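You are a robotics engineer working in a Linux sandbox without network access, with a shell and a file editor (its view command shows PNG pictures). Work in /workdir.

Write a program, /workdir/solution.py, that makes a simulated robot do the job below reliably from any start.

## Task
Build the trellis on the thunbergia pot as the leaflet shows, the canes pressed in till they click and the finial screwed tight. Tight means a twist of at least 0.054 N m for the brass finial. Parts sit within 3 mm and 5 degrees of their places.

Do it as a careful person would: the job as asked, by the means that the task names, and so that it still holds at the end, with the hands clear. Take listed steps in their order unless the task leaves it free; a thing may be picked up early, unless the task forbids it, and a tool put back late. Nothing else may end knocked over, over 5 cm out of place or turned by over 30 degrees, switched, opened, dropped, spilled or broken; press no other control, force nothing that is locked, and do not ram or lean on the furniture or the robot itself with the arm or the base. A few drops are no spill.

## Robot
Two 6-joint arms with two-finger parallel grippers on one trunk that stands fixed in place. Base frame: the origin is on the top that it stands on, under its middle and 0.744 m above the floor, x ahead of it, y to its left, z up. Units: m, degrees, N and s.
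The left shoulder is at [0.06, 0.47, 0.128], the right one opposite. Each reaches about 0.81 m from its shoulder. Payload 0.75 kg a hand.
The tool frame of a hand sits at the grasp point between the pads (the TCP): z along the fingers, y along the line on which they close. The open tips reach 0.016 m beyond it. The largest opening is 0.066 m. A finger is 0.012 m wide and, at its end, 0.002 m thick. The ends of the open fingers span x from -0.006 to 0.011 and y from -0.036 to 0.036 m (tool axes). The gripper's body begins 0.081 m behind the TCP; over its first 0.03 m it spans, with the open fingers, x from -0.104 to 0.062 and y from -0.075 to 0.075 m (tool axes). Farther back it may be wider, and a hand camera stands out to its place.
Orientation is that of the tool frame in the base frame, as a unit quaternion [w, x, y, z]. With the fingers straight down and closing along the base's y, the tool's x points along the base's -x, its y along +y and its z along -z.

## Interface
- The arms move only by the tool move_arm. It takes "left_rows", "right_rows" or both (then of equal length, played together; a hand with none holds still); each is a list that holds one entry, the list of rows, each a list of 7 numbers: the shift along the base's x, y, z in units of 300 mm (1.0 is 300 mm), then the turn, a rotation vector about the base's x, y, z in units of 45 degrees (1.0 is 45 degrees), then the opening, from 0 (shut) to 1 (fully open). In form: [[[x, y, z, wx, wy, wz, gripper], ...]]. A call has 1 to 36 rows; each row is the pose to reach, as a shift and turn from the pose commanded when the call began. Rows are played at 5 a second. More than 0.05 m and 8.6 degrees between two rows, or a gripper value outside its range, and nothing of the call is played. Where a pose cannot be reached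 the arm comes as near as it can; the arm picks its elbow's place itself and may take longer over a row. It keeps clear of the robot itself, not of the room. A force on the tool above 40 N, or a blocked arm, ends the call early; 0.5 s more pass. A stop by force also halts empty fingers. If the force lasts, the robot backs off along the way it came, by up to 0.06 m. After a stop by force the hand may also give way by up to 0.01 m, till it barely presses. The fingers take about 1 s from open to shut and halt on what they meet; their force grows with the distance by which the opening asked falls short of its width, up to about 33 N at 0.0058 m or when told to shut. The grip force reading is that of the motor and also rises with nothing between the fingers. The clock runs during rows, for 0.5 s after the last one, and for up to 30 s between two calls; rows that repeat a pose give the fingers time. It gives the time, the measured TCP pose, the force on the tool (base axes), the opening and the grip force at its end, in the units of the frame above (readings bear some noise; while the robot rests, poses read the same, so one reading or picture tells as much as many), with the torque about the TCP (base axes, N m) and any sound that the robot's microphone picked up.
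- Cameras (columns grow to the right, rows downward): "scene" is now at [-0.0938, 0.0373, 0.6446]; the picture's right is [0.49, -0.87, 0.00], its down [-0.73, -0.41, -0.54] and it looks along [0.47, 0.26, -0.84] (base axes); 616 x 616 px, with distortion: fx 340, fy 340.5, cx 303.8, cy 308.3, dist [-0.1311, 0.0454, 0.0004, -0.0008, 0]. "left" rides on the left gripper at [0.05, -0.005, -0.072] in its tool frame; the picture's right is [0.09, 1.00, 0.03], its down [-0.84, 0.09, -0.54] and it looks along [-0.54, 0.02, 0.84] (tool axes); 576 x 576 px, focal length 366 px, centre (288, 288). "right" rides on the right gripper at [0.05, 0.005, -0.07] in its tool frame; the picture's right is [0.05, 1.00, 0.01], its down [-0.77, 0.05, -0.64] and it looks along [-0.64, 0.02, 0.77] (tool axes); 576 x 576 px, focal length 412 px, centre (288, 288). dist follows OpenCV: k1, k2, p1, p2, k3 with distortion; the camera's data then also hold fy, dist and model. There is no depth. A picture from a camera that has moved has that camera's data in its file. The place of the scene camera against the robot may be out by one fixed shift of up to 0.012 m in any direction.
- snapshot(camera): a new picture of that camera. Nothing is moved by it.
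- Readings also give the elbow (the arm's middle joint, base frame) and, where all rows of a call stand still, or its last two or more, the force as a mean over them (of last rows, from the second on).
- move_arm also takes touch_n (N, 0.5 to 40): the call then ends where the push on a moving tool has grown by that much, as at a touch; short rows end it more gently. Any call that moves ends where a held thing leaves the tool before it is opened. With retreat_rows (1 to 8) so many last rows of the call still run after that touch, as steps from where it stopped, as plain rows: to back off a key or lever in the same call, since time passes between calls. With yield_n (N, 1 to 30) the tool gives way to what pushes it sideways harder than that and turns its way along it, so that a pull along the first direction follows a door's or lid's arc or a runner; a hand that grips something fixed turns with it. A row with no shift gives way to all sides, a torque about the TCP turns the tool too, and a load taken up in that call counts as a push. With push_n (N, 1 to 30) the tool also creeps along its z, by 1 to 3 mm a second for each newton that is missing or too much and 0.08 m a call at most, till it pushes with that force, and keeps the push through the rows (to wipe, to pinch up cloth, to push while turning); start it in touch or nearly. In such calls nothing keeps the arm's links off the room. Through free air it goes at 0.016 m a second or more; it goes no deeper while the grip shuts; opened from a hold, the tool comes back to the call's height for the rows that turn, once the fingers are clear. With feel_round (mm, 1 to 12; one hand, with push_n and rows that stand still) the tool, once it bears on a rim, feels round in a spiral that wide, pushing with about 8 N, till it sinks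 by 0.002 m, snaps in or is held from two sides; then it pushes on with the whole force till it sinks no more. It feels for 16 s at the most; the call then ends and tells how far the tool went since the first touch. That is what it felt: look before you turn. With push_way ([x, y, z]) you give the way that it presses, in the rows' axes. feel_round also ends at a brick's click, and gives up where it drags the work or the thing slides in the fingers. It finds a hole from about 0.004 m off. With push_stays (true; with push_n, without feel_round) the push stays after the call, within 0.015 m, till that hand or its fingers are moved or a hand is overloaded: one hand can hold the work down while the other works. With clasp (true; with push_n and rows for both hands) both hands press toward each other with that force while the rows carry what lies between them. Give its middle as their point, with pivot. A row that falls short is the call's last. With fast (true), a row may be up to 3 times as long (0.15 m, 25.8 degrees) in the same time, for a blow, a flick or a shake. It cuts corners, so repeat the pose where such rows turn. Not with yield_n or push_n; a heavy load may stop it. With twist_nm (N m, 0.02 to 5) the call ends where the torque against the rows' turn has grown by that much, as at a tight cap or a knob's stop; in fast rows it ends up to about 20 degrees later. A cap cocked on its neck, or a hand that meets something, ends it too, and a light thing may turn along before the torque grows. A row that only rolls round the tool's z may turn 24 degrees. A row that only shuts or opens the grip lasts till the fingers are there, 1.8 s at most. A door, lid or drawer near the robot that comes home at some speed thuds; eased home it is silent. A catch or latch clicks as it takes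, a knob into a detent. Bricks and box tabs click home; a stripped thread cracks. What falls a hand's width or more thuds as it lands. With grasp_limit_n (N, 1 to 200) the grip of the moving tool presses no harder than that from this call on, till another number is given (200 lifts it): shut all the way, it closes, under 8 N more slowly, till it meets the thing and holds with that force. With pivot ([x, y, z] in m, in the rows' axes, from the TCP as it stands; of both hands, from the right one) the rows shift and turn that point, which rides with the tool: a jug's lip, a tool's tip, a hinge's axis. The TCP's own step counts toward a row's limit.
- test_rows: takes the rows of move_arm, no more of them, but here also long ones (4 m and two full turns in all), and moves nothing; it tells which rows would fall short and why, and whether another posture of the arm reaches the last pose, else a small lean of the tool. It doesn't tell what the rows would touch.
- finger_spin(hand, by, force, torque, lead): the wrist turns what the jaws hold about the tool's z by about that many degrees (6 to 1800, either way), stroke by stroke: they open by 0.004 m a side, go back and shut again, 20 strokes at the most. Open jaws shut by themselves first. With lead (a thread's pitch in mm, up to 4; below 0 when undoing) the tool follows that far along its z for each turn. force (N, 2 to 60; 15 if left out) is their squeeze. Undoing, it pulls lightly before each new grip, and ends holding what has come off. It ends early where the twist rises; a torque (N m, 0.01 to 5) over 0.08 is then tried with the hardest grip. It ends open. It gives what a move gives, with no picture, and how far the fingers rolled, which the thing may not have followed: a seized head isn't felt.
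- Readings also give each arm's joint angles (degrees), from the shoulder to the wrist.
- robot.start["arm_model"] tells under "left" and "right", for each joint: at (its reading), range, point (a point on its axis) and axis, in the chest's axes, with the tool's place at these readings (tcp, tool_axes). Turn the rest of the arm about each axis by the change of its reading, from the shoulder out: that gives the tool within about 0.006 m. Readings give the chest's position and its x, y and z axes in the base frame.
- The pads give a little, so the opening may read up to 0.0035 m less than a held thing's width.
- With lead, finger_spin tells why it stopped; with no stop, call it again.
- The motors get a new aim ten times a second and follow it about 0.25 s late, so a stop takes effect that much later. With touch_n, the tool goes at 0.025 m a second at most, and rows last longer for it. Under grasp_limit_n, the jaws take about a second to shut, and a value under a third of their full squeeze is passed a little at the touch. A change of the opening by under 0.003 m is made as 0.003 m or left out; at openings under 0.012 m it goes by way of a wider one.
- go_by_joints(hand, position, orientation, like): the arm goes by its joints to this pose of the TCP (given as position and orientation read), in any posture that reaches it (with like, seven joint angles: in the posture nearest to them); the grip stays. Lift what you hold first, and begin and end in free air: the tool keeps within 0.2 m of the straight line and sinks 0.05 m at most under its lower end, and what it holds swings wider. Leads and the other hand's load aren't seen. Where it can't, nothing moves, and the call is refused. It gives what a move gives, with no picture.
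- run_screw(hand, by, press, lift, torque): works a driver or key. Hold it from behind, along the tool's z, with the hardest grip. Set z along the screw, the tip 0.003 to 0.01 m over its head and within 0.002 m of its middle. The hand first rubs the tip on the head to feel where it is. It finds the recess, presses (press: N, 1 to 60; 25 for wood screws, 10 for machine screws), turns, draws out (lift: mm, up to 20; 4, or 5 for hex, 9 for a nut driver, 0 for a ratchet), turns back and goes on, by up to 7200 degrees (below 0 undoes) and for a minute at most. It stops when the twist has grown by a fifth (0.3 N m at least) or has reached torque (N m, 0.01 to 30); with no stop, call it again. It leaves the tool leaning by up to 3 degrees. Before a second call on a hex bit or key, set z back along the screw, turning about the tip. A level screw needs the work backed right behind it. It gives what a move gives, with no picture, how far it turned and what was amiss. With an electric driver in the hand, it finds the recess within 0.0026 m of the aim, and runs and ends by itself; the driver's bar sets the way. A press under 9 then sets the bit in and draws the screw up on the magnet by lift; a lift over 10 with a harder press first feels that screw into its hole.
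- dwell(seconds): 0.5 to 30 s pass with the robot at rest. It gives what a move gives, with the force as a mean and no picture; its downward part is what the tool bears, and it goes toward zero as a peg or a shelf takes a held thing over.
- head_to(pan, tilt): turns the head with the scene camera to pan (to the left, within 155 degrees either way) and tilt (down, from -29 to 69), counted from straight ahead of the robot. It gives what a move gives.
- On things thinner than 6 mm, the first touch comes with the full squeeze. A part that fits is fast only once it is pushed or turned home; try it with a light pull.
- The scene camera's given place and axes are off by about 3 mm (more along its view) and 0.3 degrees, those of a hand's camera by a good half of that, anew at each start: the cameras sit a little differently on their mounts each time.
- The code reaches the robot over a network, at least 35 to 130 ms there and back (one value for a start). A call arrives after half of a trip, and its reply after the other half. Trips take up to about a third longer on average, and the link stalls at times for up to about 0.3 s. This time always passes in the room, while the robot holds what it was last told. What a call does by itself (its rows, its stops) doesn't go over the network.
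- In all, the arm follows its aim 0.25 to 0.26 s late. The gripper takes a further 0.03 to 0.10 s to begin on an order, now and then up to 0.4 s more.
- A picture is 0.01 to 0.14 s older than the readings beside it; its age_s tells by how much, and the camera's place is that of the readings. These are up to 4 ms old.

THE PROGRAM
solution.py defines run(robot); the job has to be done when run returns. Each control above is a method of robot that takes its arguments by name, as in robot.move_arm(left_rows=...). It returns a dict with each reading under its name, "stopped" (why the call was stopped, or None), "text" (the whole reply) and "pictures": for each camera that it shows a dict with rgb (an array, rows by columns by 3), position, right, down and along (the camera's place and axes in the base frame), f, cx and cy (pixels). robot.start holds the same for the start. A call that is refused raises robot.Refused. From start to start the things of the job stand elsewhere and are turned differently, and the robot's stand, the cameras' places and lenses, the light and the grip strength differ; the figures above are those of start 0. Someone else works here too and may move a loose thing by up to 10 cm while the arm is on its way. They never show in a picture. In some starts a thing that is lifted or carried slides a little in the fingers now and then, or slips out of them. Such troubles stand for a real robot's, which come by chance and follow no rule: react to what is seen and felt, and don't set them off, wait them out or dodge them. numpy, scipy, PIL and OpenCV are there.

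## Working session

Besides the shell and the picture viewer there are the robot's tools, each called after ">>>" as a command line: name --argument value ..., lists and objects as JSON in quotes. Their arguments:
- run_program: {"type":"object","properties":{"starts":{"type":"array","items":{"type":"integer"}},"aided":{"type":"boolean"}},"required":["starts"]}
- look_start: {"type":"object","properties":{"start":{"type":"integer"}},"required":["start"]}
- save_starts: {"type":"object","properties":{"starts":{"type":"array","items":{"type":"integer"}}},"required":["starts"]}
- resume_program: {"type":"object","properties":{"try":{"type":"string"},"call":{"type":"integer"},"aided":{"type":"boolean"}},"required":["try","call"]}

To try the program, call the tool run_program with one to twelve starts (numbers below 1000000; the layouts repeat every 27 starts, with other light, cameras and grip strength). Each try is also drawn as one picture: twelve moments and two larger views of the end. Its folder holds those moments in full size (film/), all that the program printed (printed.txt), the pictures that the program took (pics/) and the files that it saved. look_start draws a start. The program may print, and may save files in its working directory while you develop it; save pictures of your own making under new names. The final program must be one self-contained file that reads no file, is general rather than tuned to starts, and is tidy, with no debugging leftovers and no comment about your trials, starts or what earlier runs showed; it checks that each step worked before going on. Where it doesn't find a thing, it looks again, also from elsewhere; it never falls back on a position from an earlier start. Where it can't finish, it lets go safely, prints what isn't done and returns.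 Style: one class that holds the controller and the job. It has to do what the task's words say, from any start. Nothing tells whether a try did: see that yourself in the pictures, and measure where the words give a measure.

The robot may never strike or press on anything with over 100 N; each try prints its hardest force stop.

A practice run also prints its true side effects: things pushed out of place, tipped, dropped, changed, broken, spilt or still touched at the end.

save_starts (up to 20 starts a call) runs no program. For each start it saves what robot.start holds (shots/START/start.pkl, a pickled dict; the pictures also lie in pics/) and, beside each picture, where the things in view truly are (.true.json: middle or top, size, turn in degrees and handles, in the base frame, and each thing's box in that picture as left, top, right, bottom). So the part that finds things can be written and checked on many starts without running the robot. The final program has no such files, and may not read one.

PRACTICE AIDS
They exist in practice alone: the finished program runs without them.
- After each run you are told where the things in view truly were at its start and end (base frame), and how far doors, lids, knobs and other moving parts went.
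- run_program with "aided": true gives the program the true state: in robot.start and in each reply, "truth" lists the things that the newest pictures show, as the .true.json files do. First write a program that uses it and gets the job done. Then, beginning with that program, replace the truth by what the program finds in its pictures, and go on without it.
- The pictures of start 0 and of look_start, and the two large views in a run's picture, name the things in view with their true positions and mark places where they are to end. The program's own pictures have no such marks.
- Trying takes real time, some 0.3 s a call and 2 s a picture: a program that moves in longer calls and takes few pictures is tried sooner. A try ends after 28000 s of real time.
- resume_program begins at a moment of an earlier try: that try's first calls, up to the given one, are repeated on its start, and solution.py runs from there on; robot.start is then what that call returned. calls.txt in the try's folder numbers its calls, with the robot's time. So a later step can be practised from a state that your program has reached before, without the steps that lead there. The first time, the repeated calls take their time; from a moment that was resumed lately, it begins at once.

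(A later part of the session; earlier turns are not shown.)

```bash
cd /workdir/dev; cat src/5_*
```

```text
# ---------------------------------------------------------------- the controller

def spread(shifts, turns):
    """Standard deviations of a pose, from millimetres and degrees."""
    return np.r_[np.broadcast_to(shifts, 3) / 1000, np.radians(np.broadcast_to(turns, 3))]


ARM_DOUBT = np.r_[np.radians([2.0] * 6), 0.03, 0.05, 0.1]
WANDER, FLEX, SLIDE = spread(0.6, 0.2), spread(1.5, 0.7), spread([3, 0.3, 4], [1, 7, 1])
SLACK, SAG = np.radians([0.12, 0.9, 0.38, 0.11, 0.15, 0.14]), np.r_[np.zeros(6), 0.068, 0, 0]
ON_TABLE, IN_BLOCK = spread([7, 7, 0.3], [0.2, 0.2, 10]), spread([2, 2, 0.5], [1, 1, 0.1])
NUDGE, PERCHED, ASKEW = spread([2, 2, 0], [0, 0, 2]), spread([1, 1, 3], [2, 2, 1]), spread(6, 5)
STIFFNESS, TOUCH = 220, 8
TAKE_SPARE, RELEASE_SPARE = 0.013, 0.008
FENCE_SIDES, FENCE_MARGIN = around(36), 0.18
LOOSE, ATTEMPTS = ("table", "block"), 10


class TrellisBuilder:
    """Does the job. Whatever doesn't go as planned raises a RuntimeError, on which its step is tried anew."""

    def __init__(self, robot):
        self.robot, self.read = robot, robot.start
        self.opening = dict.fromkeys(HANDS, FULL_OPENING)
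        self.slack, self.way = dict.fromkeys(HANDS, SLACK), dict.fromkeys(HANDS, np.zeros(6))
        self.mount = {hand: inverse(self.read_tool(hand)) @ make_view(robot.start["pictures"][hand]).pose
                      for hand in HANDS}
        self.things = {name: SimpleNamespace(part=KIT.get(name, CANE), support=None, former=("table", shift(-UP)))
                       for name in [*KIT, *CANES]}
        self.extent = (np.array([*SHOULDER.values()]) @ FENCE_SIDES.T).max(axis=0)
        self.calibrated, self.working, self.aim, self.failed_aims, self.doubted = set(), None, None, [], None
        self.done, self.clicked = {}, False
        self.slots, self.state, self.covariance = {}, np.zeros(0), np.zeros((0, 0))
        self.renew("scale", [0.05], 0.97)
        self.renew("table", [0.006], -0.005)
        self.renew("scene camera", spread(7, 0.4))
        for hand in HANDS:
            self.renew(hand + " joints", ARM_DOUBT)
            self.renew(hand + " camera", spread(2, 0.3))
            self.renew(hand + " wander", WANDER)

    # One Kalman filter holds the errors of arms and cameras and the pose of every part.

    def renew(self, name, deviations, value=0.0):
        """Starts an estimate afresh."""
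        if name not in self.slots:
            self.slots[name] = len(self.state) + np.arange(len(deviations))
            self.state = np.pad(self.state, (0, len(deviations)))
            self.covariance = np.pad(self.covariance, (0, len(deviations)))
        self.fade(name, deviations, 0.0)
        self.state[self.slots[name]] = value

    def fade(self, name, deviations, kept):
        slot = self.slots[name]
        self.state[slot] *= kept
        self.covariance[slot] *= kept
        self.covariance[:, slot] *= kept
        self.loosen(name, np.sqrt(1 - kept**2) * np.array(deviations))

    def loosen(self, name, deviations):
        self.covariance[self.slots[name], self.slots[name]] += np.square(deviations)

    def value(self, name):
        return self.state[self.slots[name]]

    @property
    def scale(self):
        return self.value("scale")[0]

    @property
    def table(self):
        return self.value("table")[0]

    def read_tool(self, hand):
        pose = shift(self.read[hand + "_position"])
        pose[:3, :3] = Rotation.from_quat(np.roll(self.read[hand + "_orientation"], -1)).as_matrix()
        return pose

    def joints(self, hand):
        return backward(hand, self.read_tool(hand))[0]

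    def tools_at(self, hand, joints):
        """Where the tool truly is at rows of read joint angles."""
        true = joints + joint_errors(joints, self.value(hand + " joints"))
        return forward(hand, true)[0] @ from_vector(self.value(hand + " wander"))

    def joints_for(self, hand, tools):
        """Rows of read joint angles that truly bring the tool to these poses."""
        joints = true = backward(hand, tools @ inverse(from_vector(self.value(hand + " wander"))))
        for _ in range(2):
            joints = true - joint_errors(joints, self.value(hand + " joints"))
        return np.where(true[:, 2:3] < np.radians(16), -np.pi, joints)

    def tool(self, hand):
        return self.tools_at(hand, self.joints(hand))[0]

    def camera(self, name, view):
        error = from_vector(self.value(name + " camera"))
        if name == "scene":
            return shift(error[:3, 3]) @ view.pose @ shift(-error[:3, 3]) @ error
        return self.tools_at(name, backward(name, view.pose @ inverse(self.mount[name])))[0] @ self.mount[name] @ error

    def frame(self, support):
        if support == "table":
            return shift(0, 0, self.table)
        return self.tool(support) if support in HANDS else self.pose(support)

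    def pose(self, name):
        """Where a thing is or, while it is lost, where it last was."""
        thing = self.things[name]
        if not thing.support:
            return self.frame(thing.former[0]) @ thing.former[1]
        return self.frame(thing.support) @ thing.pivot @ from_vector(self.value(name)) @ thing.rest

    def put(self, name, support, pose, deviations):
        """Notes that a thing rests on the table, on another thing or in a hand."""
        thing, local = self.things[name], inverse(self.frame(support)) @ pose
        thing.support, thing.pivot = support, shift((PAD_MIDDLE, 0, 0.007) if support in HANDS else local[:3, 3])
        thing.rest = inverse(thing.pivot) @ local
        self.renew(name, deviations)

    def lose(self, name):
        for other, thing in self.things.items():
            if thing.support in HANDS and other == name:
                thing.support, thing.former = None, ("table", shift(self.pose(other)[:2, 3], -1))
            elif thing.support and other == name or thing.support == name == "block":
                place = inverse(self.frame(thing.support)) @ self.pose(other)
                thing.support, thing.former = None, (thing.support, place)

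    def base(self, name):
        """The table or the hand that bears a thing in the end; None while the thing is lost."""
        return self.base(self.things[name].support) if name in self.things else name

    def held(self, hand):
        return next((name for name, thing in self.things.items() if thing.support == hand), None)

    def middle(self, name):
        return apply(self.sized(self.pose(name)), self.things[name].part.bulk[:, :3].mean(axis=0))

    def resting(self, part):
        return self.sized(np.eye(4)) @ part.rest @ inverse(self.sized(np.eye(4)))

    def sized(self, pose):
        """A pose that also scales a model to the kit's size."""
        return pose @ np.diag([self.scale] * 3 + [1])

    def seen_from(self, camera, view, name):
        """A thing's pose in the camera's frame, in a world shrunk so that the kit has its nominal size."""
        pose = inverse(self.camera(camera, view)) @ self.pose(name)
        pose[:3, 3] /= self.scale
        return pose

    def linearised(self, camera, view, name, origin):
        """How a thing's pose in the camera differs from origin, and how that changes with the state."""
        names, link = ["scale", "table"], name
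        while link in self.things:
            names, link = names + [link], self.things[link].support
        names += [slot for slot in self.slots if slot.split()[0] in (camera, link) and slot != "table"]
        used, state = np.concatenate([self.slots[slot] for slot in names]), self.state

        def difference(change):
            self.state = state.copy()
            self.state[used] += change
            return to_vector(inverse(origin) @ self.seen_from(camera, view, name))

        slope = np.zeros((6, len(state)))
        miss, slope[:, used] = jacobian(difference, len(used))
        self.state = state
        return miss, slope

    def screens(self, camera, view, name=None):
        """The solids that may hide a thing, or else all known solids, in the frame that seen_from uses."""
        solids = [] if camera == "scene" else placed(
            [(corners, ROBOT) for corners in finger_hulls(self.read[camera + "_opening"])], self.tool(camera))
        for other in filter(self.base, self.things):
            own = [] if name and other in (name, "block", "leaflet") else self.things[other].part.solids
            if other == "pot":
                beside = name != "pot" and (not name or self.things[name].support in LOOSE)
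                own = PLANT + (POT_BODY if beside else [])
            solids += placed(own, self.sized(self.pose(other)))
        return placed(solids, inverse(self.sized(self.camera(camera, view))))

    def match(self, camera, view, name, tries=1):
        """The best of some fits of a thing's outline, which begin at its estimate and at random poses near it."""
        guess = self.seen_from(camera, view, name)
        slope = self.linearised(camera, view, name, guess)[1]
        doubt = slope @ self.covariance @ slope.T + np.diag(spread(0.3, 0.2)**2)
        part, screens, fits = self.things[name].part, self.screens(camera, view, name), []
        if part is CANE and self.things[name].support != "block" and not self.sits(name, self.next_seat, 0.008, 0.008):
            part = BARE_CANE
        for start in [np.zeros(6), *CHANCE.multivariate_normal(np.zeros(6), doubt / 2, tries - 1)]:
            fits.append(fit(view, part, guess, doubt, screens, start))
            if fits[-1].merit > 0.9:
                break
        return max(fits, key=lambda found: found.merit)

    def measure(self, camera, view, name):
        """Looks for a thing where it should be, with more and more leeway; if it is there, all estimates learn."""
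        support, firm, options = self.things[name].support, self.covariance, []
        leeways = {name: SLIDE if support in HANDS else NUDGE if support in LOOSE else PERCHED / 2}
        if camera not in (support, "scene"):
            leeways[camera + " wander"] = FLEX
        for level, tries, enough in ((0, 1, 0.9), (1, 2, 0.86), (2, 6, 0.0)):
            self.covariance = firm.copy()
            for slot, leeway in leeways.items():
                self.loosen(slot, leeway * np.repeat([level, level**2], 3))
            found = self.match(camera, view, name, tries)
            options.append((found.merit - level * (0.02 + 2 / (1 + found.count)), found, self.covariance))
            if found.merit > enough:
                break
        merit, found, covariance = max(options, key=lambda option: option[0])
        self.covariance = covariance if merit > 0.6 else firm
        if merit > 0.6:
            self.learn(camera, view, name, found)
        return merit > 0.6

    def learn(self, camera, view, name, found):
        before = self.state
        for _ in range(2):
            miss, slope = self.linearised(camera, view, name, found.pose)
            doubt = slope @ self.covariance @ slope.T + np.diag(spread(0.15, 0.1)**2)
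            gain = self.covariance @ slope.T @ inverse(np.eye(6) + found.hessian @ doubt)
            self.state = before - gain @ (found.hessian @ (miss + slope @ (before - self.state)) + found.gradient)
        self.covariance = self.covariance - gain @ found.hessian @ slope @ self.covariance
        self.covariance = (self.covariance + self.covariance.T) / 2

    def look(self, camera):
        return make_view(self.robot.snapshot(camera=camera)["pictures"][camera])

    def observe(self, hand, *names):
        """Measures what a hand holds and these things, of which the last must be in its place."""
        view, held = self.look(hand), self.held(hand)
        require(not held or self.measure(hand, view, held), f"the {held} doesn't show in the {hand} hand")
        if not [self.measure(hand, view, name) for name in names][-1]:
            self.doubted = names[-1]
            raise RuntimeError(f"the {names[-1]} doesn't show where it was")
```

```bash
cd /workdir/dev; cat src/6_* src/7_*
```

```text
    # Moving

    def call(self, control, **arguments):
        before = {hand: self.joints(hand) for hand in HANDS}
        self.read = getattr(self.robot, control)(**arguments)
        self.clicked |= any(sound in self.read["text"] for sound in ("snap", "click"))
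        for hand in HANDS:
            gone, held = np.linalg.norm(self.joints(hand) - before[hand]), self.held(hand)
            self.fade(hand + " wander", WANDER, np.exp(-gone / 0.7))
            if held and self.read[hand + "_opening"] < 0.002:
                self.lose(held)
                raise RuntimeError(f"the {held} slipped out of the {hand} hand")
            if held and gone > 0.001:
                self.loosen(held, spread([0.2, 0.02, 0.3], [0.05, 0.4, 0.05]))
        return self.read

    def play(self, hand, tools, start=None, **options):
        """Plays read poses as rows that count from the present reading."""
        start, tools = self.read_tool(hand) if start is None else start, np.array(tools)
        turns = Rotation.from_matrix(tools[:, :3, :3] @ start[:3, :3].T).as_rotvec(degrees=True)
        rows = np.c_[(tools[:, :3, 3] - start[:3, 3]) / 0.3, turns / 45,
                     np.full(len(tools), self.opening[hand] / FULL_OPENING)]
        reply = self.call("move_arm", **{hand + "_rows": [rows.tolist()]}, **options)
        require(not reply["stopped"], f"the {hand} arm was stopped: {reply['stopped']}")
        require("out of reach" not in reply["text"], f"the {hand} arm fell short of its aim")

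    def follow(self, hand, waypoints, step=0.03):
        """Goes through rows of joint angles.

        The shoulder sags below its command, and friction keeps each joint short of it,
        so one that turns back first takes up that slack.
        """
        first, slack, former = self.joints(hand), self.slack[hand], self.way[hand]
        here, way, path = first, former, [first + slack * former]
        for waypoint in waypoints:
            before, way = way, np.where(abs(waypoint - here) > 0.0005, np.sign(waypoint - here), way)
            for goal in (here, waypoint)[int((way == before).all()):]:
                path += list(between(hand, path[-1], goal + slack * way, 0.03 if goal is here else step))
            here = waypoint
        near = abs(here - first).max() < 0.3
        path = np.array(path + path[-1:] * (2 if near else 4))
        self.way[hand], tools = np.zeros(6), forward(hand, path - joint_errors(path, SAG))[0]
        for start in range(0, len(tools) - 1, 24):
            self.play(hand, tools[start + 1:start + 25], tools[start])
        if near:
            overshoot = (self.joints(hand) - here).clip(-0.01, 0.01) * (way - former)
            self.slack[hand] = (slack - overshoot / 12).clip(SLACK / 3, 3 * SLACK)
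        self.way[hand] = way

    def line(self, hand, goal, step=0.015):
        """Moves the tool straight to a true pose nearby."""
        start = self.tool(hand)
        change = to_vector(inverse(start) @ goal)
        shares = np.linspace(0, 1, 2 + int(np.linalg.norm(change[:3]) / step))[1:]
        joints = self.joints_for(hand, np.array([start @ from_vector(share * change) for share in shares]))
        require(margins(joints[0]) > -4, f"the {hand} arm reaches no farther")
        self.follow(hand, joints[margins(joints) > -4])

    def rise(self, hand, height):
        self.settle(hand, shift(height * UP) @ self.tool(hand), within=0.004)

    def back_off(self, hand):
        self.settle(hand, self.tool(hand) @ shift(0, 0, -0.045), within=0.005)

    def settle(self, hand, goal, point=(0, 0, 0), within=0.0006):
        """Moves on until a point of the tool lies where the goal pose has it, or the tool comes to bear."""
        for move in range(11):
            self.line(hand, goal)
            off = apply(self.tool(hand), point) - apply(goal, point)
            miss, bearing = np.linalg.norm(off * [1, 1, 0.4]), self.read[hand + "_ft_force"][2]
            if bearing > TOUCH and off[2] > -0.001:
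                self.ease_off(hand, bearing / 4)
                break
            if miss < within + 0.0001 * move:
                break
        require(miss < within + 0.003, f"the {hand} hand doesn't get to its aim")

    def set_opening(self, hand, opening):
        self.opening[hand] = opening
        self.play(hand, [self.read_tool(hand)] * 2)

    def push(self, hand, *forces):
        """Pushes down with one force after the other, till something clicks."""
        for force in forces:
            self.play(hand, [self.read_tool(hand)] * 12, push_n=force, push_way=[0, 0, -1])
            if self.clicked:
                break
        self.ease_off(hand, force)

    def ease_off(self, hand, force):
        """Takes the command back by as much as the soft arm gives under this force."""
        reach = np.linalg.norm(self.read_tool(hand)[:2, 3] - SHOULDER[hand][:2])
        self.way[hand] = np.zeros(6)
        self.play(hand, [shift(force * (reach**2 + HAND_LENGTH**2) / STIFFNESS * UP) @ self.read_tool(hand)] * 2)

    # Planning

    def posts(self, without=None):
        """Everything that stands in the way, as upright posts. A lost thing may well be near where it was."""
        rows = [[0, 0, 10, -1, self.table], MAST, ARM_BASES]
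        for name, thing in self.things.items():
            if self.base(name) not in HANDS and name != without:
                bulk = thing.part.bulk[-1:] if thing.part is CANE and lean(self.pose(name)) < 10 else thing.part.bulk
                points, radii = apply(self.sized(self.pose(name)), bulk[:, :3]), self.scale * bulk[:, 3]
                rows.append(np.c_[points[:, :2], radii + 0.015 * (not self.base(name)),
                                  -np.ones(len(bulk)), points[:, 2] + radii])
        return np.vstack(rows)

    def room(self, hand, joints, posts, opening, load=()):
        """The least gap between the arm, with the balls of its load, and the posts, for rows of joint angles.

        Gaps count for less at the bulky parts, whose places are less sure than the fingers'.
        Walls aren't seen, so the hand also keeps within a fence around the places where the kit has stood.
        """
        tools, limbs = forward(hand, joints + joint_errors(joints, self.value(hand + " joints")))
        bulk = np.vstack([hand_balls(opening), *load])
        points = bulk[:, :3] @ np.swapaxes(tools[:, :3, :3], 1, 2) + tools[:, None, :3, 3]
        fence = ((self.extent + FENCE_MARGIN - points @ FENCE_SIDES.T).min(axis=2) - bulk[:, 3]).min(axis=1)
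        radii = np.r_[bulk[:, 3], LIMB_RADII]
        free = (gaps(np.hstack([points, limbs]), posts) - radii) * (0.018 / radii).clip(max=1)
        return np.minimum(fence, free.min(axis=1))

    def load(self, hand):
        name = self.held(hand)
        if not name:
            return ()
        bulk = self.things[name].part.bulk
        return np.c_[apply(inverse(self.tool(hand)) @ self.sized(self.pose(name)), bulk[:, :3]), bulk[:, 3]]

    def rate(self, hand, tools, posts, opening, lead=0.045):
        """A cost for each tool pose; infinite unless the arm can be there, and above and behind it by lead."""
        joints = np.array([self.joints_for(hand, poses)
                           for poses in (tools, shift(lead * UP) @ tools, tools @ shift(-lead * UP))])
        margin = margins(joints).min(axis=0)
        able = (margin > 0) & (abs(joints - joints[0]).max(axis=(0, 2)) < 0.8)
        room = np.zeros(len(tools))
        for rows in joints[::-1] if lead else joints[:1]:
            room[able] = self.room(hand, rows[able], posts, opening)
            able &= room > 0.001
        costs = np.full(len(tools), np.inf)
        costs[able] = (3 * np.exp(-room[able] / 0.005) + 2 * np.exp(-margin[able] / 8)
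                       + 3 * np.exp(-(np.degrees(joints[0, able, 4]) - 14) / 12))
        for failed, aim in self.failed_aims:
            costs += 2 * (failed == hand) * np.exp(-(((tools - aim) / [0.7, 0.7, 0.7, 0.1])**2).sum(axis=(1, 2)))
        return np.where(costs < 8, costs, np.inf)

    def best(self, hand, tools, costs):
        """The index of the tool pose that costs least, the way to it included."""
        require(np.isfinite(costs).any(), f"the {hand} arm finds no pose for its next move")
        return (costs + 0.2 * abs(self.joints_for(hand, tools) - self.joints(hand)).max(axis=1)).argmin()

    def route(self, hand, goal):
        """Waypoints to these joint angles that keep the arm and its load clear of everything."""
        start, posts, load = self.joints(hand), self.posts(), self.load(hand)
        opening = max(self.opening[hand], self.read[hand + "_opening"])
        ends = self.room(hand, np.array([start, goal]), posts, opening, load)

        def raised(joints, height):
            """The same wrist, higher and where need be nearer to the shoulder."""
            tool = shift(height * UP) @ forward(hand, joints)[0][0]
            wrist = tool[:3, 3] - HAND_LENGTH * tool[:3, 2] - SHOULDER[hand]
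            tool[:2, 3] -= wrist[:2] * max(0, 1 - np.sqrt(max(0.01, 0.585**2 - wrist[2]**2)) / np.hypot(*wrist[:2]))
            return backward(hand, tool)[0]

        def tried(vias):
            """By how much a way falls short of the gap that it should keep, its least gap, and its waypoints."""
            waypoints = np.vstack([np.clip(vias, JOINT_LOW + 0.14, JOINT_HIGH - 0.14), goal])
            path = np.vstack([between(hand, a, b, 0.015) for a, b in zip([start, *waypoints], waypoints)])
            tools = forward(hand, np.vstack([start, path]))[0][:, :3, 3]
            gone = np.cumsum(np.linalg.norm(np.diff(tools, axis=0), axis=1))
            wanted = np.minimum(0.025, np.minimum(ends[0] + 0.2 * gone, ends[1] + 0.2 * (gone[-1] - gone)) - 0.002)
            room = self.room(hand, path, posts, opening, load)
            return ((wanted - room) / (room.clip(0) + 0.004)).max(), room.min(), waypoints

        options = [np.linspace(start, goal, 4)[1:3]] + [[raised(start, up), raised(goal, down)] for up, down in sorted(
            ((up, down) for up in (0.03, 0.08, 0.16, 0.25) for down in (0.03, 0.08, 0.16, 0.25)), key=sum)]
        high = [np.r_[joints[0], np.radians([-25, 75]), joints[3:]] for joints in (start, goal)]
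        options += [[raised(start, up), *high, raised(goal, up)] for up in (0.04, 0.1, 0.2)]
        shortfall, gap, waypoints = tried(options.pop(0))
        for _ in range(300):
            if shortfall <= (0 if options else 0.3):
                break
            nudge = CHANCE.normal(0, 0.25 * CHANCE.random(), waypoints[:-1].shape)
            other = tried(options.pop(0) if options else waypoints[:-1] + nudge)
            if other[0] < shortfall:
                shortfall, gap, waypoints = other
        require(gap > min(0.004, *ends) - 0.004, f"the {hand} arm finds no free way")
        return waypoints

    def travel(self, hand, goal):
        """Takes the tool to a true pose, with the other arm out of the way."""
        if self.working not in (None, hand):
            self.park(self.working)
        self.working, self.aim = hand, (hand, goal)
        joints = self.joints_for(hand, goal)[0]
        require(margins(joints) > -4, f"the {hand} arm doesn't reach its aim")
        self.follow(hand, self.route(hand, joints))

    def park(self, hand):
        folded = np.radians([[swing, -40, 105, 0, 112, 0] for swing in (0, -15, 15, -30, 30)])
        room = self.room(hand, folded, self.posts(), FULL_OPENING, self.load(hand))
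        goal = folded[room.clip(max=0.06).argmax()]
        if abs(goal - self.joints(hand)).max() > 0.1:
            self.follow(hand, self.route(hand, goal))
        self.working = None if self.working == hand else self.working

    def viewpoints(self, hand, point, distance, slant=0):
        """Tool poses from which the hand's camera sees a point, and costs that favour this distance and slant."""
        angles, tilts, extras = np.mgrid[0:360:15, 0:61:15, 0:0.19:0.06].reshape(3, -1)
        tools = np.array([shift(point) @ turn("z", angle) @ from_above(tilt) @ shift(-CAMERA_IN_TOOL - far * SIGHT_LINE)
                          for angle, tilt, far in zip(angles, tilts, distance + extras)])
        costs = self.rate(hand, tools, self.posts() + [0, 0, 0.025, 0, 0.025], FULL_OPENING, 0.0)
        rays = np.linspace(point, tools[:, :3, 3] + tools[:, :3, :3] @ CAMERA_IN_TOOL, 11, axis=1)[:, 3:]
        return tools, costs + abs(tilts - slant) / 30 + 12 * extras + 2 * (gaps(rays, self.posts()).min(axis=1) < 0.01)

    def switch_cost(self, hand):
        return 0.3 * (hand != self.working) + 0.5 * (hand not in self.calibrated)

    def grip_costs(self, name, poses, grips, spare, askew):
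        """For each hand, pose, grip and spin, the cost of holding a thing there, the jaws opening by spare."""
        part = self.things[name].part
        tools = np.reshape(poses, (-1, 1, 1, 4, 4)) @ np.array(
            [[turn("z", spin) @ shift(self.scale * way.hold) @ way.tool for spin in part.spins] for way in grips])
        slope = abs(tools[..., 2, 1]) - abs(tools[..., 2, 1]).min(axis=2, keepdims=True)
        level = slope < askew
        costs = np.full((len(HANDS), *level.shape), np.inf)
        for hand, own in zip(HANDS, costs):
            own[level] = self.rate(hand, tools[level], self.posts(name), self.scale * part.width + spare)
        return costs + 6 * slope

    def placing_costs(self, name, poses):
        """For each hand, pose and grip, the cost of putting a thing there."""
        grips = self.things[name].part.grips
        return self.grip_costs(name, poses, grips, RELEASE_SPARE, 0.1).min(axis=3) + [way.cost for way in grips]

    def taking_costs(self, name, grips):
        """For each hand, grip and spin, the cost of taking a thing from where it is."""
        costs = self.grip_costs(name, self.pose(name), grips, TAKE_SPARE, 0.4)[:, 0]
        return costs + np.array([self.switch_cost(hand) for hand in HANDS])[:, None, None]

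    def stopovers(self, name, seat):
        """Free poses of a thing on the table, their costs by hand and grip, and the cost of going on to its seat."""
        part = self.things[name].part
        spots = np.mgrid[-0.1:0.7:0.05, -0.5:0.6:0.05, :1].reshape(3, -1).T + self.table * UP
        size = np.linalg.norm(apply(part.rest, part.bulk[:, :3])[:, :2], axis=1).max()
        free = gaps(spots, self.posts(name)[1:]) - size
        spots = spots[(spots @ FENCE_SIDES.T < self.extent).all(axis=1) & (free > 0.045)]
        poses = np.array([shift(spot) @ turn("z", angle) @ self.resting(part)
                          for spot in spots for angle in range(0, 360, 45)])
        costs = self.placing_costs(name, poses)
        onward = self.placing_costs(name, self.pose_of(seat)) if self.base(seat.support) else 0
        return poses, costs, (costs + onward).min(axis=(0, 2))

    # Finding things

    def find(self, camera, view, name, support, poses, deviations):
        """Notes a thing at the one of these poses where its outline fits best, if it fits at any."""
        fits = []
        for pose in poses:
            self.put(name, support, pose, deviations)
            fits.append(self.match(camera, view, name, 1 if support in LOOSE else 8))
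        found, pose = max(zip(fits, poses), key=lambda pair: pair[0].merit)
        if found.merit < self.things[name].part.sure:
            self.things[name].support = None
            return False
        # A place on the table was guessed from this same picture, so the guess itself tells nothing.
        self.put(name, support, pose, deviations + (support == "table") * spread([50, 50, 0], 0))
        self.learn(camera, view, name, found)
        self.extent = np.maximum(self.extent, FENCE_SIDES @ self.middle(name))
        return True

    def sightings(self, camera, view, part, height=0.0):
        """The likeliest places of a part at this height over the table, as (merit, pose)."""
        floor = self.sized(shift((self.table + self.scale * height) * UP))
        return scan(view, self.camera(camera, view), part, floor, self.screens(camera, view))

    def vacant(self, pose):
        return all(np.linalg.norm((self.pose(name) - pose)[:3, 3]) > 0.02 for name in filter(self.base, CANES))

    def search(self, camera, view):
        """Looks in one picture for everything that is lost."""
        for name in self.lost():
            if name == "leaflet":
                for merit, pose in self.sightings(camera, view, LEAFLET)[:1]:
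                    if merit > LEAFLET.sure:
                        self.put(name, "table", pose, np.zeros(6))
            else:
                any(self.find(camera, view, name, *guess) for guess in self.guesses(camera, view, self.things[name].part))

    def guesses(self, camera, view, part):
        """Where a lost part may be, the likeliest first, as (support, poses, deviations)."""
        for seat in SEATS:
            # From afar, leaves can pass for a cane in its seat.
            due = seat is self.next_seat and camera in HANDS or part is not CANE
            if due and seat.part is part and self.base(seat.support):
                yield seat.support, [self.pose_of(seat)], ASKEW
        if part is CANE and self.base("block"):
            for hole in filter(self.vacant, map(shift, apply(self.sized(self.pose("block")), BLOCK_HOLES))):
                yield "block", [hole], IN_BLOCK
        for _, pose in self.sightings(camera, view, part):
            angles = (0, -20, 20, 160, 180, 200) if lean(part.rest) > 30 else (0, -5, 5)
            if part is POT:
                angles = heading(self.pose("pot")[:3, 0]) - heading(pose[:3, 0]) + np.arange(-40, 45, 10)
            yield "table", [pose @ turn("z", angle) @ self.resting(part) for angle in angles], ON_TABLE

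    def face(self, point, distance, slant=0):
        """Turns the camera of the free hand that gets there best on a point; gives that hand."""
        options = {hand: self.viewpoints(hand, point, distance, slant) for hand in HANDS if not self.held(hand)}
        hand = min(options, key=lambda hand: options[hand][1].min() + self.switch_cost(hand))
        tool = options[hand][0][self.best(hand, *options[hand])]
        self.calibrate(hand)
        self.opening[hand] = FULL_OPENING
        self.travel(hand, tool)
        return hand

    def outlooks(self):
        """More and more views of the table: from the turned head, then from the hands."""
        pan, tilt = self.robot.start["head pan, tilt"]
        for aside, down in ((-35, 66), (35, 66), (0, tilt)):
            self.call("head_to", pan=pan + aside, tilt=down)
            self.search("scene", self.look("scene"))
        points = [self.pose_of(self.next_seat)[:3, 3]] if self.base(self.next_seat.support) else []
        points += [self.pose(name)[:3, 3] + 0.15 * way for name in filter(self.base, ("pot", "block")) for way in around(4)]
        for point in points:
            if self.lost() and self.base("pot"):
                with suppress(RuntimeError):
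                    hand = self.face(point, 0.27)
                    self.search(hand, self.look(hand))

    def lost(self):
        return [name for name, thing in self.things.items() if not thing.support]

    def survey(self):
        """Takes both arms out of the way, checks where the loose things are and finds the lost ones."""
        for hand in sorted(HANDS, key=lambda hand: hand != self.working):
            self.park(hand)
        view = self.look("scene")
        for name, thing in self.things.items():
            if self.base(name) == "table" and name != "leaflet" and not (name in CANES and name in self.done.values()):
                self.loosen(name, NUDGE * (thing.support in LOOSE))
                if name == self.doubted and name in (*CANES, "pot") or not self.measure("scene", view, name):
                    # The pot's round rim hides a turn, which the parts on it show.
                    if thing.support in STACK:
                        self.lose("pot")
                    self.lose(name)
        self.doubted = None
        self.search("scene", view)
        if self.lost():
            self.outlooks()

    def calibrate(self, hand):
        """Looks at the pot with the wrist rolled three ways, which tells the errors of this arm and its camera."""
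        rolls = [np.inf]
        for distance in (0.27, 0.22, 0.2) if hand not in self.calibrated else ():
            require(self.base("pot"), "the pot isn't found")
            tools, costs = self.viewpoints(hand, apply(self.pose("pot"), SOCKET_TOP * self.scale * UP), distance)
            fresh = abs(self.joints_for(hand, tools)[:, 5:] - rolls).min(axis=1).clip(max=1.1)
            self.opening[hand] = FULL_OPENING
            self.travel(hand, tools[self.best(hand, tools, costs - 4 * fresh)])
            self.observe(hand, "pot")
            rolls.append(self.joints(hand)[5])
        self.calibrated.add(hand)

    def inspect(self, name):
        """Tells from close by how a lying thing is turned."""
        hand = self.face(self.middle(name), 0.2)
        view, middle = self.look(hand), shift(self.middle(name))
        poses = [middle @ turn("z", angle) @ inverse(middle) @ self.pose(name) for angle in range(0, 360, 30)]
        require(self.find(hand, view, name, "table", poses, ON_TABLE), f"the {name} doesn't show where it was")
```

```bash
cd /workdir/dev; cat src/8_*
```

```text
    # Handling

    def cheapest(self, name, costs):
        """The hand and the further indices of the least of these costs of getting at a thing."""
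        require(np.isfinite(costs).any(), f"no hand gets at the {name}")
        side, *indices = np.unravel_index(costs.argmin(), costs.shape)
        return HANDS[side], *indices

    def reach_for(self, hand, name, tool):
        """Puts the open fingers around a thing, at this pose in the thing's frame."""
        def goal(behind):
            return self.pose(name) @ tool @ shift(0, 0, -behind)

        self.calibrate(hand)
        self.opening[hand] = self.scale * self.things[name].part.width + TAKE_SPARE
        self.travel(hand, goal(0.05))
        self.loosen(name, NUDGE)
        self.observe(hand, name)
        self.settle(hand, goal(0.04), within=0.002)
        self.line(hand, goal(0))
        self.measure(hand, self.look(hand), name)
        self.settle(hand, goal(0), within=0.001)

    def shut_on(self, hand, name):
        self.set_opening(hand, 0.0)
        width = self.scale * self.things[name].part.width
        require(0.8 < self.read[hand + "_opening"] / width < 1.2, f"the fingers missed the {name}")

    def take(self, name, onward):
        """Picks a thing up in the way that costs least, with the onward costs by hand and grip."""
        part = self.things[name].part
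        hand, way, spin = self.cheapest(name, self.taking_costs(name, part.grips) + onward[:, :, None])
        hold = turn("z", part.spins[spin]) @ shift(self.scale * part.grips[way].hold)
        self.reach_for(hand, name, hold @ part.grips[way].tool)
        self.shut_on(hand, name)
        held = inverse(self.tool(hand)) @ self.pose(name) @ hold
        # The pads have centred the part and laid its axis flat between them.
        held[:3, :3] = Rotation.align_vectors(held[:3, 2] * [1, 0, 1], held[:3, 2])[0].as_matrix() @ held[:3, :3]
        held[1, 3] = 0
        self.put(name, hand, self.tool(hand) @ held @ inverse(hold), spread([1, 0.2, 1], [0.6, 2, 1]))
        self.rise(hand, 0.045)

    def carrying_costs(self, hand, poses):
        """Poses of the held thing, spun about its axis; the tool's poses for them; their costs."""
        name = self.held(hand)
        spun = (np.reshape(poses, (-1, 1, 4, 4)) @ [turn("z", spin) for spin in self.things[name].part.spins])
        tools = spun @ inverse(self.pose(name)) @ self.tool(hand)
        level, costs = abs(tools[..., 2, 1]) < 0.15, np.full(spun.shape[:2], np.inf)
        costs[level] = self.rate(hand, tools[level], self.posts(), self.read[hand + "_opening"] + RELEASE_SPARE)
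        return spun, tools, costs

    def fetch(self, name, seat):
        """Gets a thing into a hand that can bring it to its seat, if need be by way of a free place on the table."""
        for _ in range(3):
            if self.base(name) == "table":
                if lean(self.pose(name)) > 30:
                    self.inspect(name)
                onward = self.placing_costs(name, self.pose_of(seat))[:, 0]
                if np.isinf(self.taking_costs(name, self.things[name].part.grips).min(axis=2) + onward).all():
                    _, costs, later = self.stopovers(name, seat)
                    onward = (costs + later[:, None]).min(axis=1)
                self.take(name, onward)
            hand = self.base(name)
            require(hand, f"the {name} isn't found")
            if (self.measure(hand, self.look(hand), name)
                    and np.isfinite(self.carrying_costs(hand, self.pose_of(seat))[2]).any()):
                return hand
            self.lay_down(hand)
        raise RuntimeError(f"no hand gets the {name} to its seat")

    def lay_down(self, hand):
        """Puts the held thing on the table, where it can best be taken to the next seat from."""
        name = self.held(hand)
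        poses, _, later = self.stopovers(name, self.next_seat)
        spun, tools, costs = self.carrying_costs(hand, poses)
        costs += later.clip(max=30)[:, None]
        pose = spun.reshape(-1, 4, 4)[self.best(hand, tools.reshape(-1, 4, 4), costs.ravel())]
        self.travel(hand, self.holding(hand, pose, 0.04))
        self.settle(hand, self.holding(hand, pose, 0.008), within=0.003)
        self.push(hand, 4)
        self.release(hand, "table", pose, ON_TABLE)

    def holding(self, hand, pose, height):
        """The tool's pose that has the held thing at a height over a pose."""
        return shift(height * UP) @ pose @ inverse(self.pose(self.held(hand))) @ self.tool(hand)

    def release(self, hand, support, pose, deviations):
        name = self.held(hand)
        self.put(name, support, pose, deviations)
        self.set_opening(hand, self.scale * self.things[name].part.width + RELEASE_SPARE)
        self.back_off(hand)
        self.renew(hand + " wander", WANDER)

    def pose_of(self, seat):
        return self.pose(seat.support) @ shift(self.scale * seat.place)

    def offset(self, name, seat):
        """How far a thing is beside and above its seat, and by how much it leans."""
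        local = inverse(self.pose_of(seat)) @ self.pose(name)
        return np.hypot(*local[:2, 3]), local[2, 3], lean(local)

    def sits(self, name, seat, above, beside=0.003):
        return (self.base(name) and self.base(seat.support)
                and all(np.abs(self.offset(name, seat)) < (beside, above, 1500 * beside)))

    def place(self, name, seat):
        """Lowers a thing into or onto its seat, and lets go of it once it has gone far enough."""
        hand = self.fetch(name, seat)
        _, tools, costs = self.carrying_costs(hand, self.pose_of(seat))
        choice = self.best(hand, tools[0], costs[0])
        spin, clear = turn("z", seat.part.spins[choice]), self.scale * seat.depth + 0.0035

        def goal(height):
            return self.holding(hand, self.pose_of(seat) @ spin, height)

        self.travel(hand, goal(clear + seat.hover))
        self.loosen("pot", NUDGE / 3)
        for height, within in ((clear + seat.hover / 2, 0.0015), (clear, 0.0006)):
            self.observe(hand, *seat.guides)
            require(lean(inverse(tools[0, choice]) @ goal(0)) < 12, f"the {name} has turned in the fingers")
            self.settle(hand, goal(height), (inverse(self.tool(hand)) @ self.pose(name))[:3, 3], within)
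        self.line(hand, goal(seat.short), step=0.004)
        self.push(hand, seat.force)
        require(self.clicked or self.gone_in(hand, seat), f"the {name} didn't go in")
        above = np.clip(self.offset(name, seat)[1], 0, seat.short)
        self.release(hand, seat.support, shift(above * UP) @ self.pose_of(seat), PERCHED)
        if not self.clicked:
            self.observe(hand, *seat.guides, name)

    def gone_in(self, hand, seat):
        """Whether the held thing has sunk into its seat; in doubt, whether that comes along with a light pull."""
        name, view = self.held(hand), self.look(hand)
        self.loosen(hand + " wander", FLEX / 2)
        for other in (*seat.guides, name):
            self.measure(hand, view, other)
        beside, above, _ = self.offset(name, seat)
        if beside < 0.007 and above < (seat.short + seat.depth) / 2 + 0.001:
            return True
        if seat is not FINIAL_SEAT:
            return False
        self.settle(hand, shift(0.007 * UP) @ self.tool(hand), within=0.001)
        self.loosen("crown", 2 * PERCHED)
        self.observe(hand, "hoop", "crown")
        lifted = self.offset("crown", CROWN_SEAT)[1] > 0.003
        if lifted:
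            self.push(hand, 8)
            self.put("crown", "hoop", self.pose_of(CROWN_SEAT), PERCHED)
        return lifted

    def press(self, name):
        """Presses on the top of a cane with the shut fingertips, harder and harder."""
        tilts = np.repeat([0, 10, 20, 30, 40], 24)
        tips = np.array([turn("z", 15 * index) @ from_above(tilt)
                         @ shift(-PAD_MIDDLE - 0.0035 * (tilt > 0), 0, -FINGER_REACH) for index, tilt in enumerate(tilts)])

        def over(height):
            return shift(apply(self.pose(name), self.scale * CANE_LENGTH * UP) + height * UP)

        costs = {hand: self.rate(hand, over(0.006) @ tips, self.posts(), 0.0, 0.025) + tilts / 15 for hand in HANDS}
        hand = min(HANDS, key=lambda hand: costs[hand].min() + 5 * self.switch_cost(hand))
        tip = tips[self.best(hand, over(0.006) @ tips, costs[hand] / 2)]
        self.calibrate(hand)
        self.opening[hand] = 0.03
        self.travel(hand, over(0.02) @ tip)
        self.observe(hand, name)
        self.set_opening(hand, 0.0)
        self.settle(hand, over(0.003) @ tip)
        self.line(hand, over(-0.002) @ tip)
        self.push(hand, 16, 24, 30)
        self.settle(hand, over(0.025) @ tip, within=0.004)

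    # The job

    @property
    def next_seat(self):
        return next((seat for seat in SEATS if seat.title not in self.done), FINIAL_SEAT)

    def next_cane(self):
        """The cane for the next seat, chosen so that the later seats can be served too."""
        loose = [name for name in filter(self.base, CANES) if name not in self.done.values()]
        require(loose, "no loose cane is found")
        begun = [name for name in loose if self.things[name].support not in LOOSE]
        if begun:
            return begun[0]
        seats = [self.pose("pot") @ shift(self.scale * (seat.place + (seat.support == "hoop") * HOOP_SEAT.place))
                 for seat in CANE_SEATS if seat.title not in self.done]
        placing = self.placing_costs(loose[0], seats[:len(loose)])
        costs = np.transpose([(self.taking_costs(name, CANE.grips).min(axis=2)[:, None] + placing).min(axis=(0, 2))
                              for name in loose]).clip(max=20)
        # A cane that is hemmed in now may be free later, so the next seat's cost counts most.
        costs[0] *= 2
        return loose[linear_sum_assignment(costs)[1][0]]

    def set_cane(self, seat):
        name = self.next_cane()
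        if self.base(name) in HANDS or not self.sits(name, seat, 0.008):
            self.clicked = False
            self.place(name, seat)
        if not self.clicked:
            self.press(name)
        require(self.clicked, f"the {name} didn't click")
        self.put(name, seat.support, self.pose_of(seat), np.zeros(6))
        return name

    def set_ring(self, seat):
        name, self.clicked = "hoop" if seat is HOOP_SEAT else "crown", False
        if self.things[name].support == seat.support:
            self.examine(name, seat)
        if self.base(name) in HANDS or not self.sits(name, seat, 0.003):
            self.place(name, seat)
        require(self.sits(name, seat, 0.003), f"the {name} doesn't sit right")
        return name

    def set_finial(self, seat):
        if self.base("finial") in HANDS or not self.sits("finial", seat, seat.depth + 0.003, 0.006):
            self.clicked = False
            self.place("finial", seat)
        self.screw(seat)
        self.examine("finial", seat)
        require(self.sits("crown", CROWN_SEAT, 0.003), "the crown has come off its seat")
        require(self.sits("finial", seat, 0.0015), "the finial isn't down on the crown")
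        return "finial"

    def examine(self, name, seat):
        """Measures from the side how a thing sits."""
        hand = self.face(self.middle(name), 0.18, 60)
        self.loosen(name, PERCHED)
        self.observe(hand, *filter(self.base, seat.guides), name)

    def screw(self, seat):
        """Turns the finial about its own axis, stroke by stroke, till two strokes in a row find it tight."""
        costs = self.taking_costs("finial", SCREWING_GRIPS) + np.c_[[way.cost for way in SCREWING_GRIPS]]
        worst = np.maximum.accumulate(np.stack([np.roll(costs, step, axis=2) for step in range(21)], axis=3), axis=3)
        hand, way, spin, steps = self.cheapest("finial", worst + 40 / (np.arange(21) + 0.1))
        tool = shift(self.scale * SCREWING_GRIPS[way].hold) @ SCREWING_GRIPS[way].tool
        arc = np.array([turn("z", FINIAL.spins[spin - step]) @ tool for step in range(steps + 1)])
        self.reach_for(hand, "finial", arc[0])
        twists = self.stroke(hand, arc[:8], np.inf)
        idle, screwed, tight = np.median(twists), 0.0, 0
        while tight < 2:
            require(screwed < THREAD + 1.5 * PITCH, "the finial doesn't get tight")
            self.follow(hand, self.joints_for(hand, self.pose("finial") @ shift(0.004 * UP) @ arc[len(twists)::-1]))
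            self.loosen("pot", NUDGE / 3)
            self.loosen("finial", PERCHED / 3)
            self.observe(hand, "finial", "crown")
            self.settle(hand, self.pose_of(seat) @ shift(max(0, THREAD - screwed) / 2 * UP) @ arc[0], within=0.001)
            self.shut_on(hand, "finial")
            twists = self.stroke(hand, arc, idle + TWIST)
            tight = 0 if twists[-1] <= idle + TWIST else tight + 1 if len(twists) < 3 else 1
            screwed += len(twists) * PITCH / len(FINIAL.spins)
            self.set_opening(hand, self.scale * FINIAL.width + TAKE_SPARE)
        self.back_off(hand)

    def stroke(self, hand, arc, most):
        """Goes along an arc in steps, till it strays or the twist at the wrist passes most; gives the twists."""
        self.renew(hand + " wander", WANDER)
        step, centre = inverse(arc[0]) @ arc[1], inverse(arc[0])[:3, 3]
        start, twists = apply(self.tool(hand), centre), []
        for _ in arc[1:]:
            self.line(hand, self.tool(hand) @ step)
            twists.append(self.read[hand + "_torque"] @ -self.read_tool(hand)[:3, 2])
            if twists[-1] > most or np.linalg.norm(apply(self.tool(hand), centre) - start) > 0.0035:
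                break
        return twists

    def recover(self):
        """Frees the working hand, surveys the table, and takes up again what has come undone."""
        hand = self.working
        if hand:
            self.failed_aims.append(self.aim)
            if self.held(hand) and self.clicked:
                self.release(hand, self.next_seat.support, self.pose_of(self.next_seat), PERCHED)
            with suppress(RuntimeError):
                if self.held(hand):
                    self.rise(hand, 0.03)
                else:
                    wider = min(FULL_OPENING, self.read[hand + "_opening"] + RELEASE_SPARE)
                    self.set_opening(hand, max(self.opening[hand], wider))
                    self.back_off(hand)
            self.renew(hand + " wander", WANDER)
        self.survey()
        for name, seat in (("hoop", HOOP_SEAT), ("crown", CROWN_SEAT)):
            if not self.sits(name, seat, 0.003):
                self.done.pop(seat.title, None)

    def fill(self, seat):
        require(self.base(seat.support), f"the {seat.support} isn't found")
        step = self.set_cane if seat.part is CANE else self.set_finial if seat.part is FINIAL else self.set_ring
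        self.done[seat.title], self.clicked = step(seat), False

    def build(self):
        self.search("scene", make_view(self.robot.start["pictures"]["scene"]))
        setbacks, sure = [], False
        while len(self.done) < len(SEATS) and setbacks.count(self.next_seat.title) < ATTEMPTS:
            try:
                if not sure:
                    self.recover()
                self.fill(self.next_seat)
                sure = True
            except (RuntimeError, self.robot.Refused) as setback:
                print(f"Setback with {self.next_seat.title}: {setback}")
                setbacks.append(self.next_seat.title)
                sure = False
        for hand in 3 * HANDS:
            with suppress(RuntimeError, self.robot.Refused):
                if self.held(hand):
                    self.lay_down(hand)
                self.park(hand)
        undone = [seat.title for seat in SEATS if seat.title not in self.done]
        print("Not done: " + "; ".join(undone) if undone else "The trellis is built.")


def run(robot):
    TrellisBuilder(robot).build()
```

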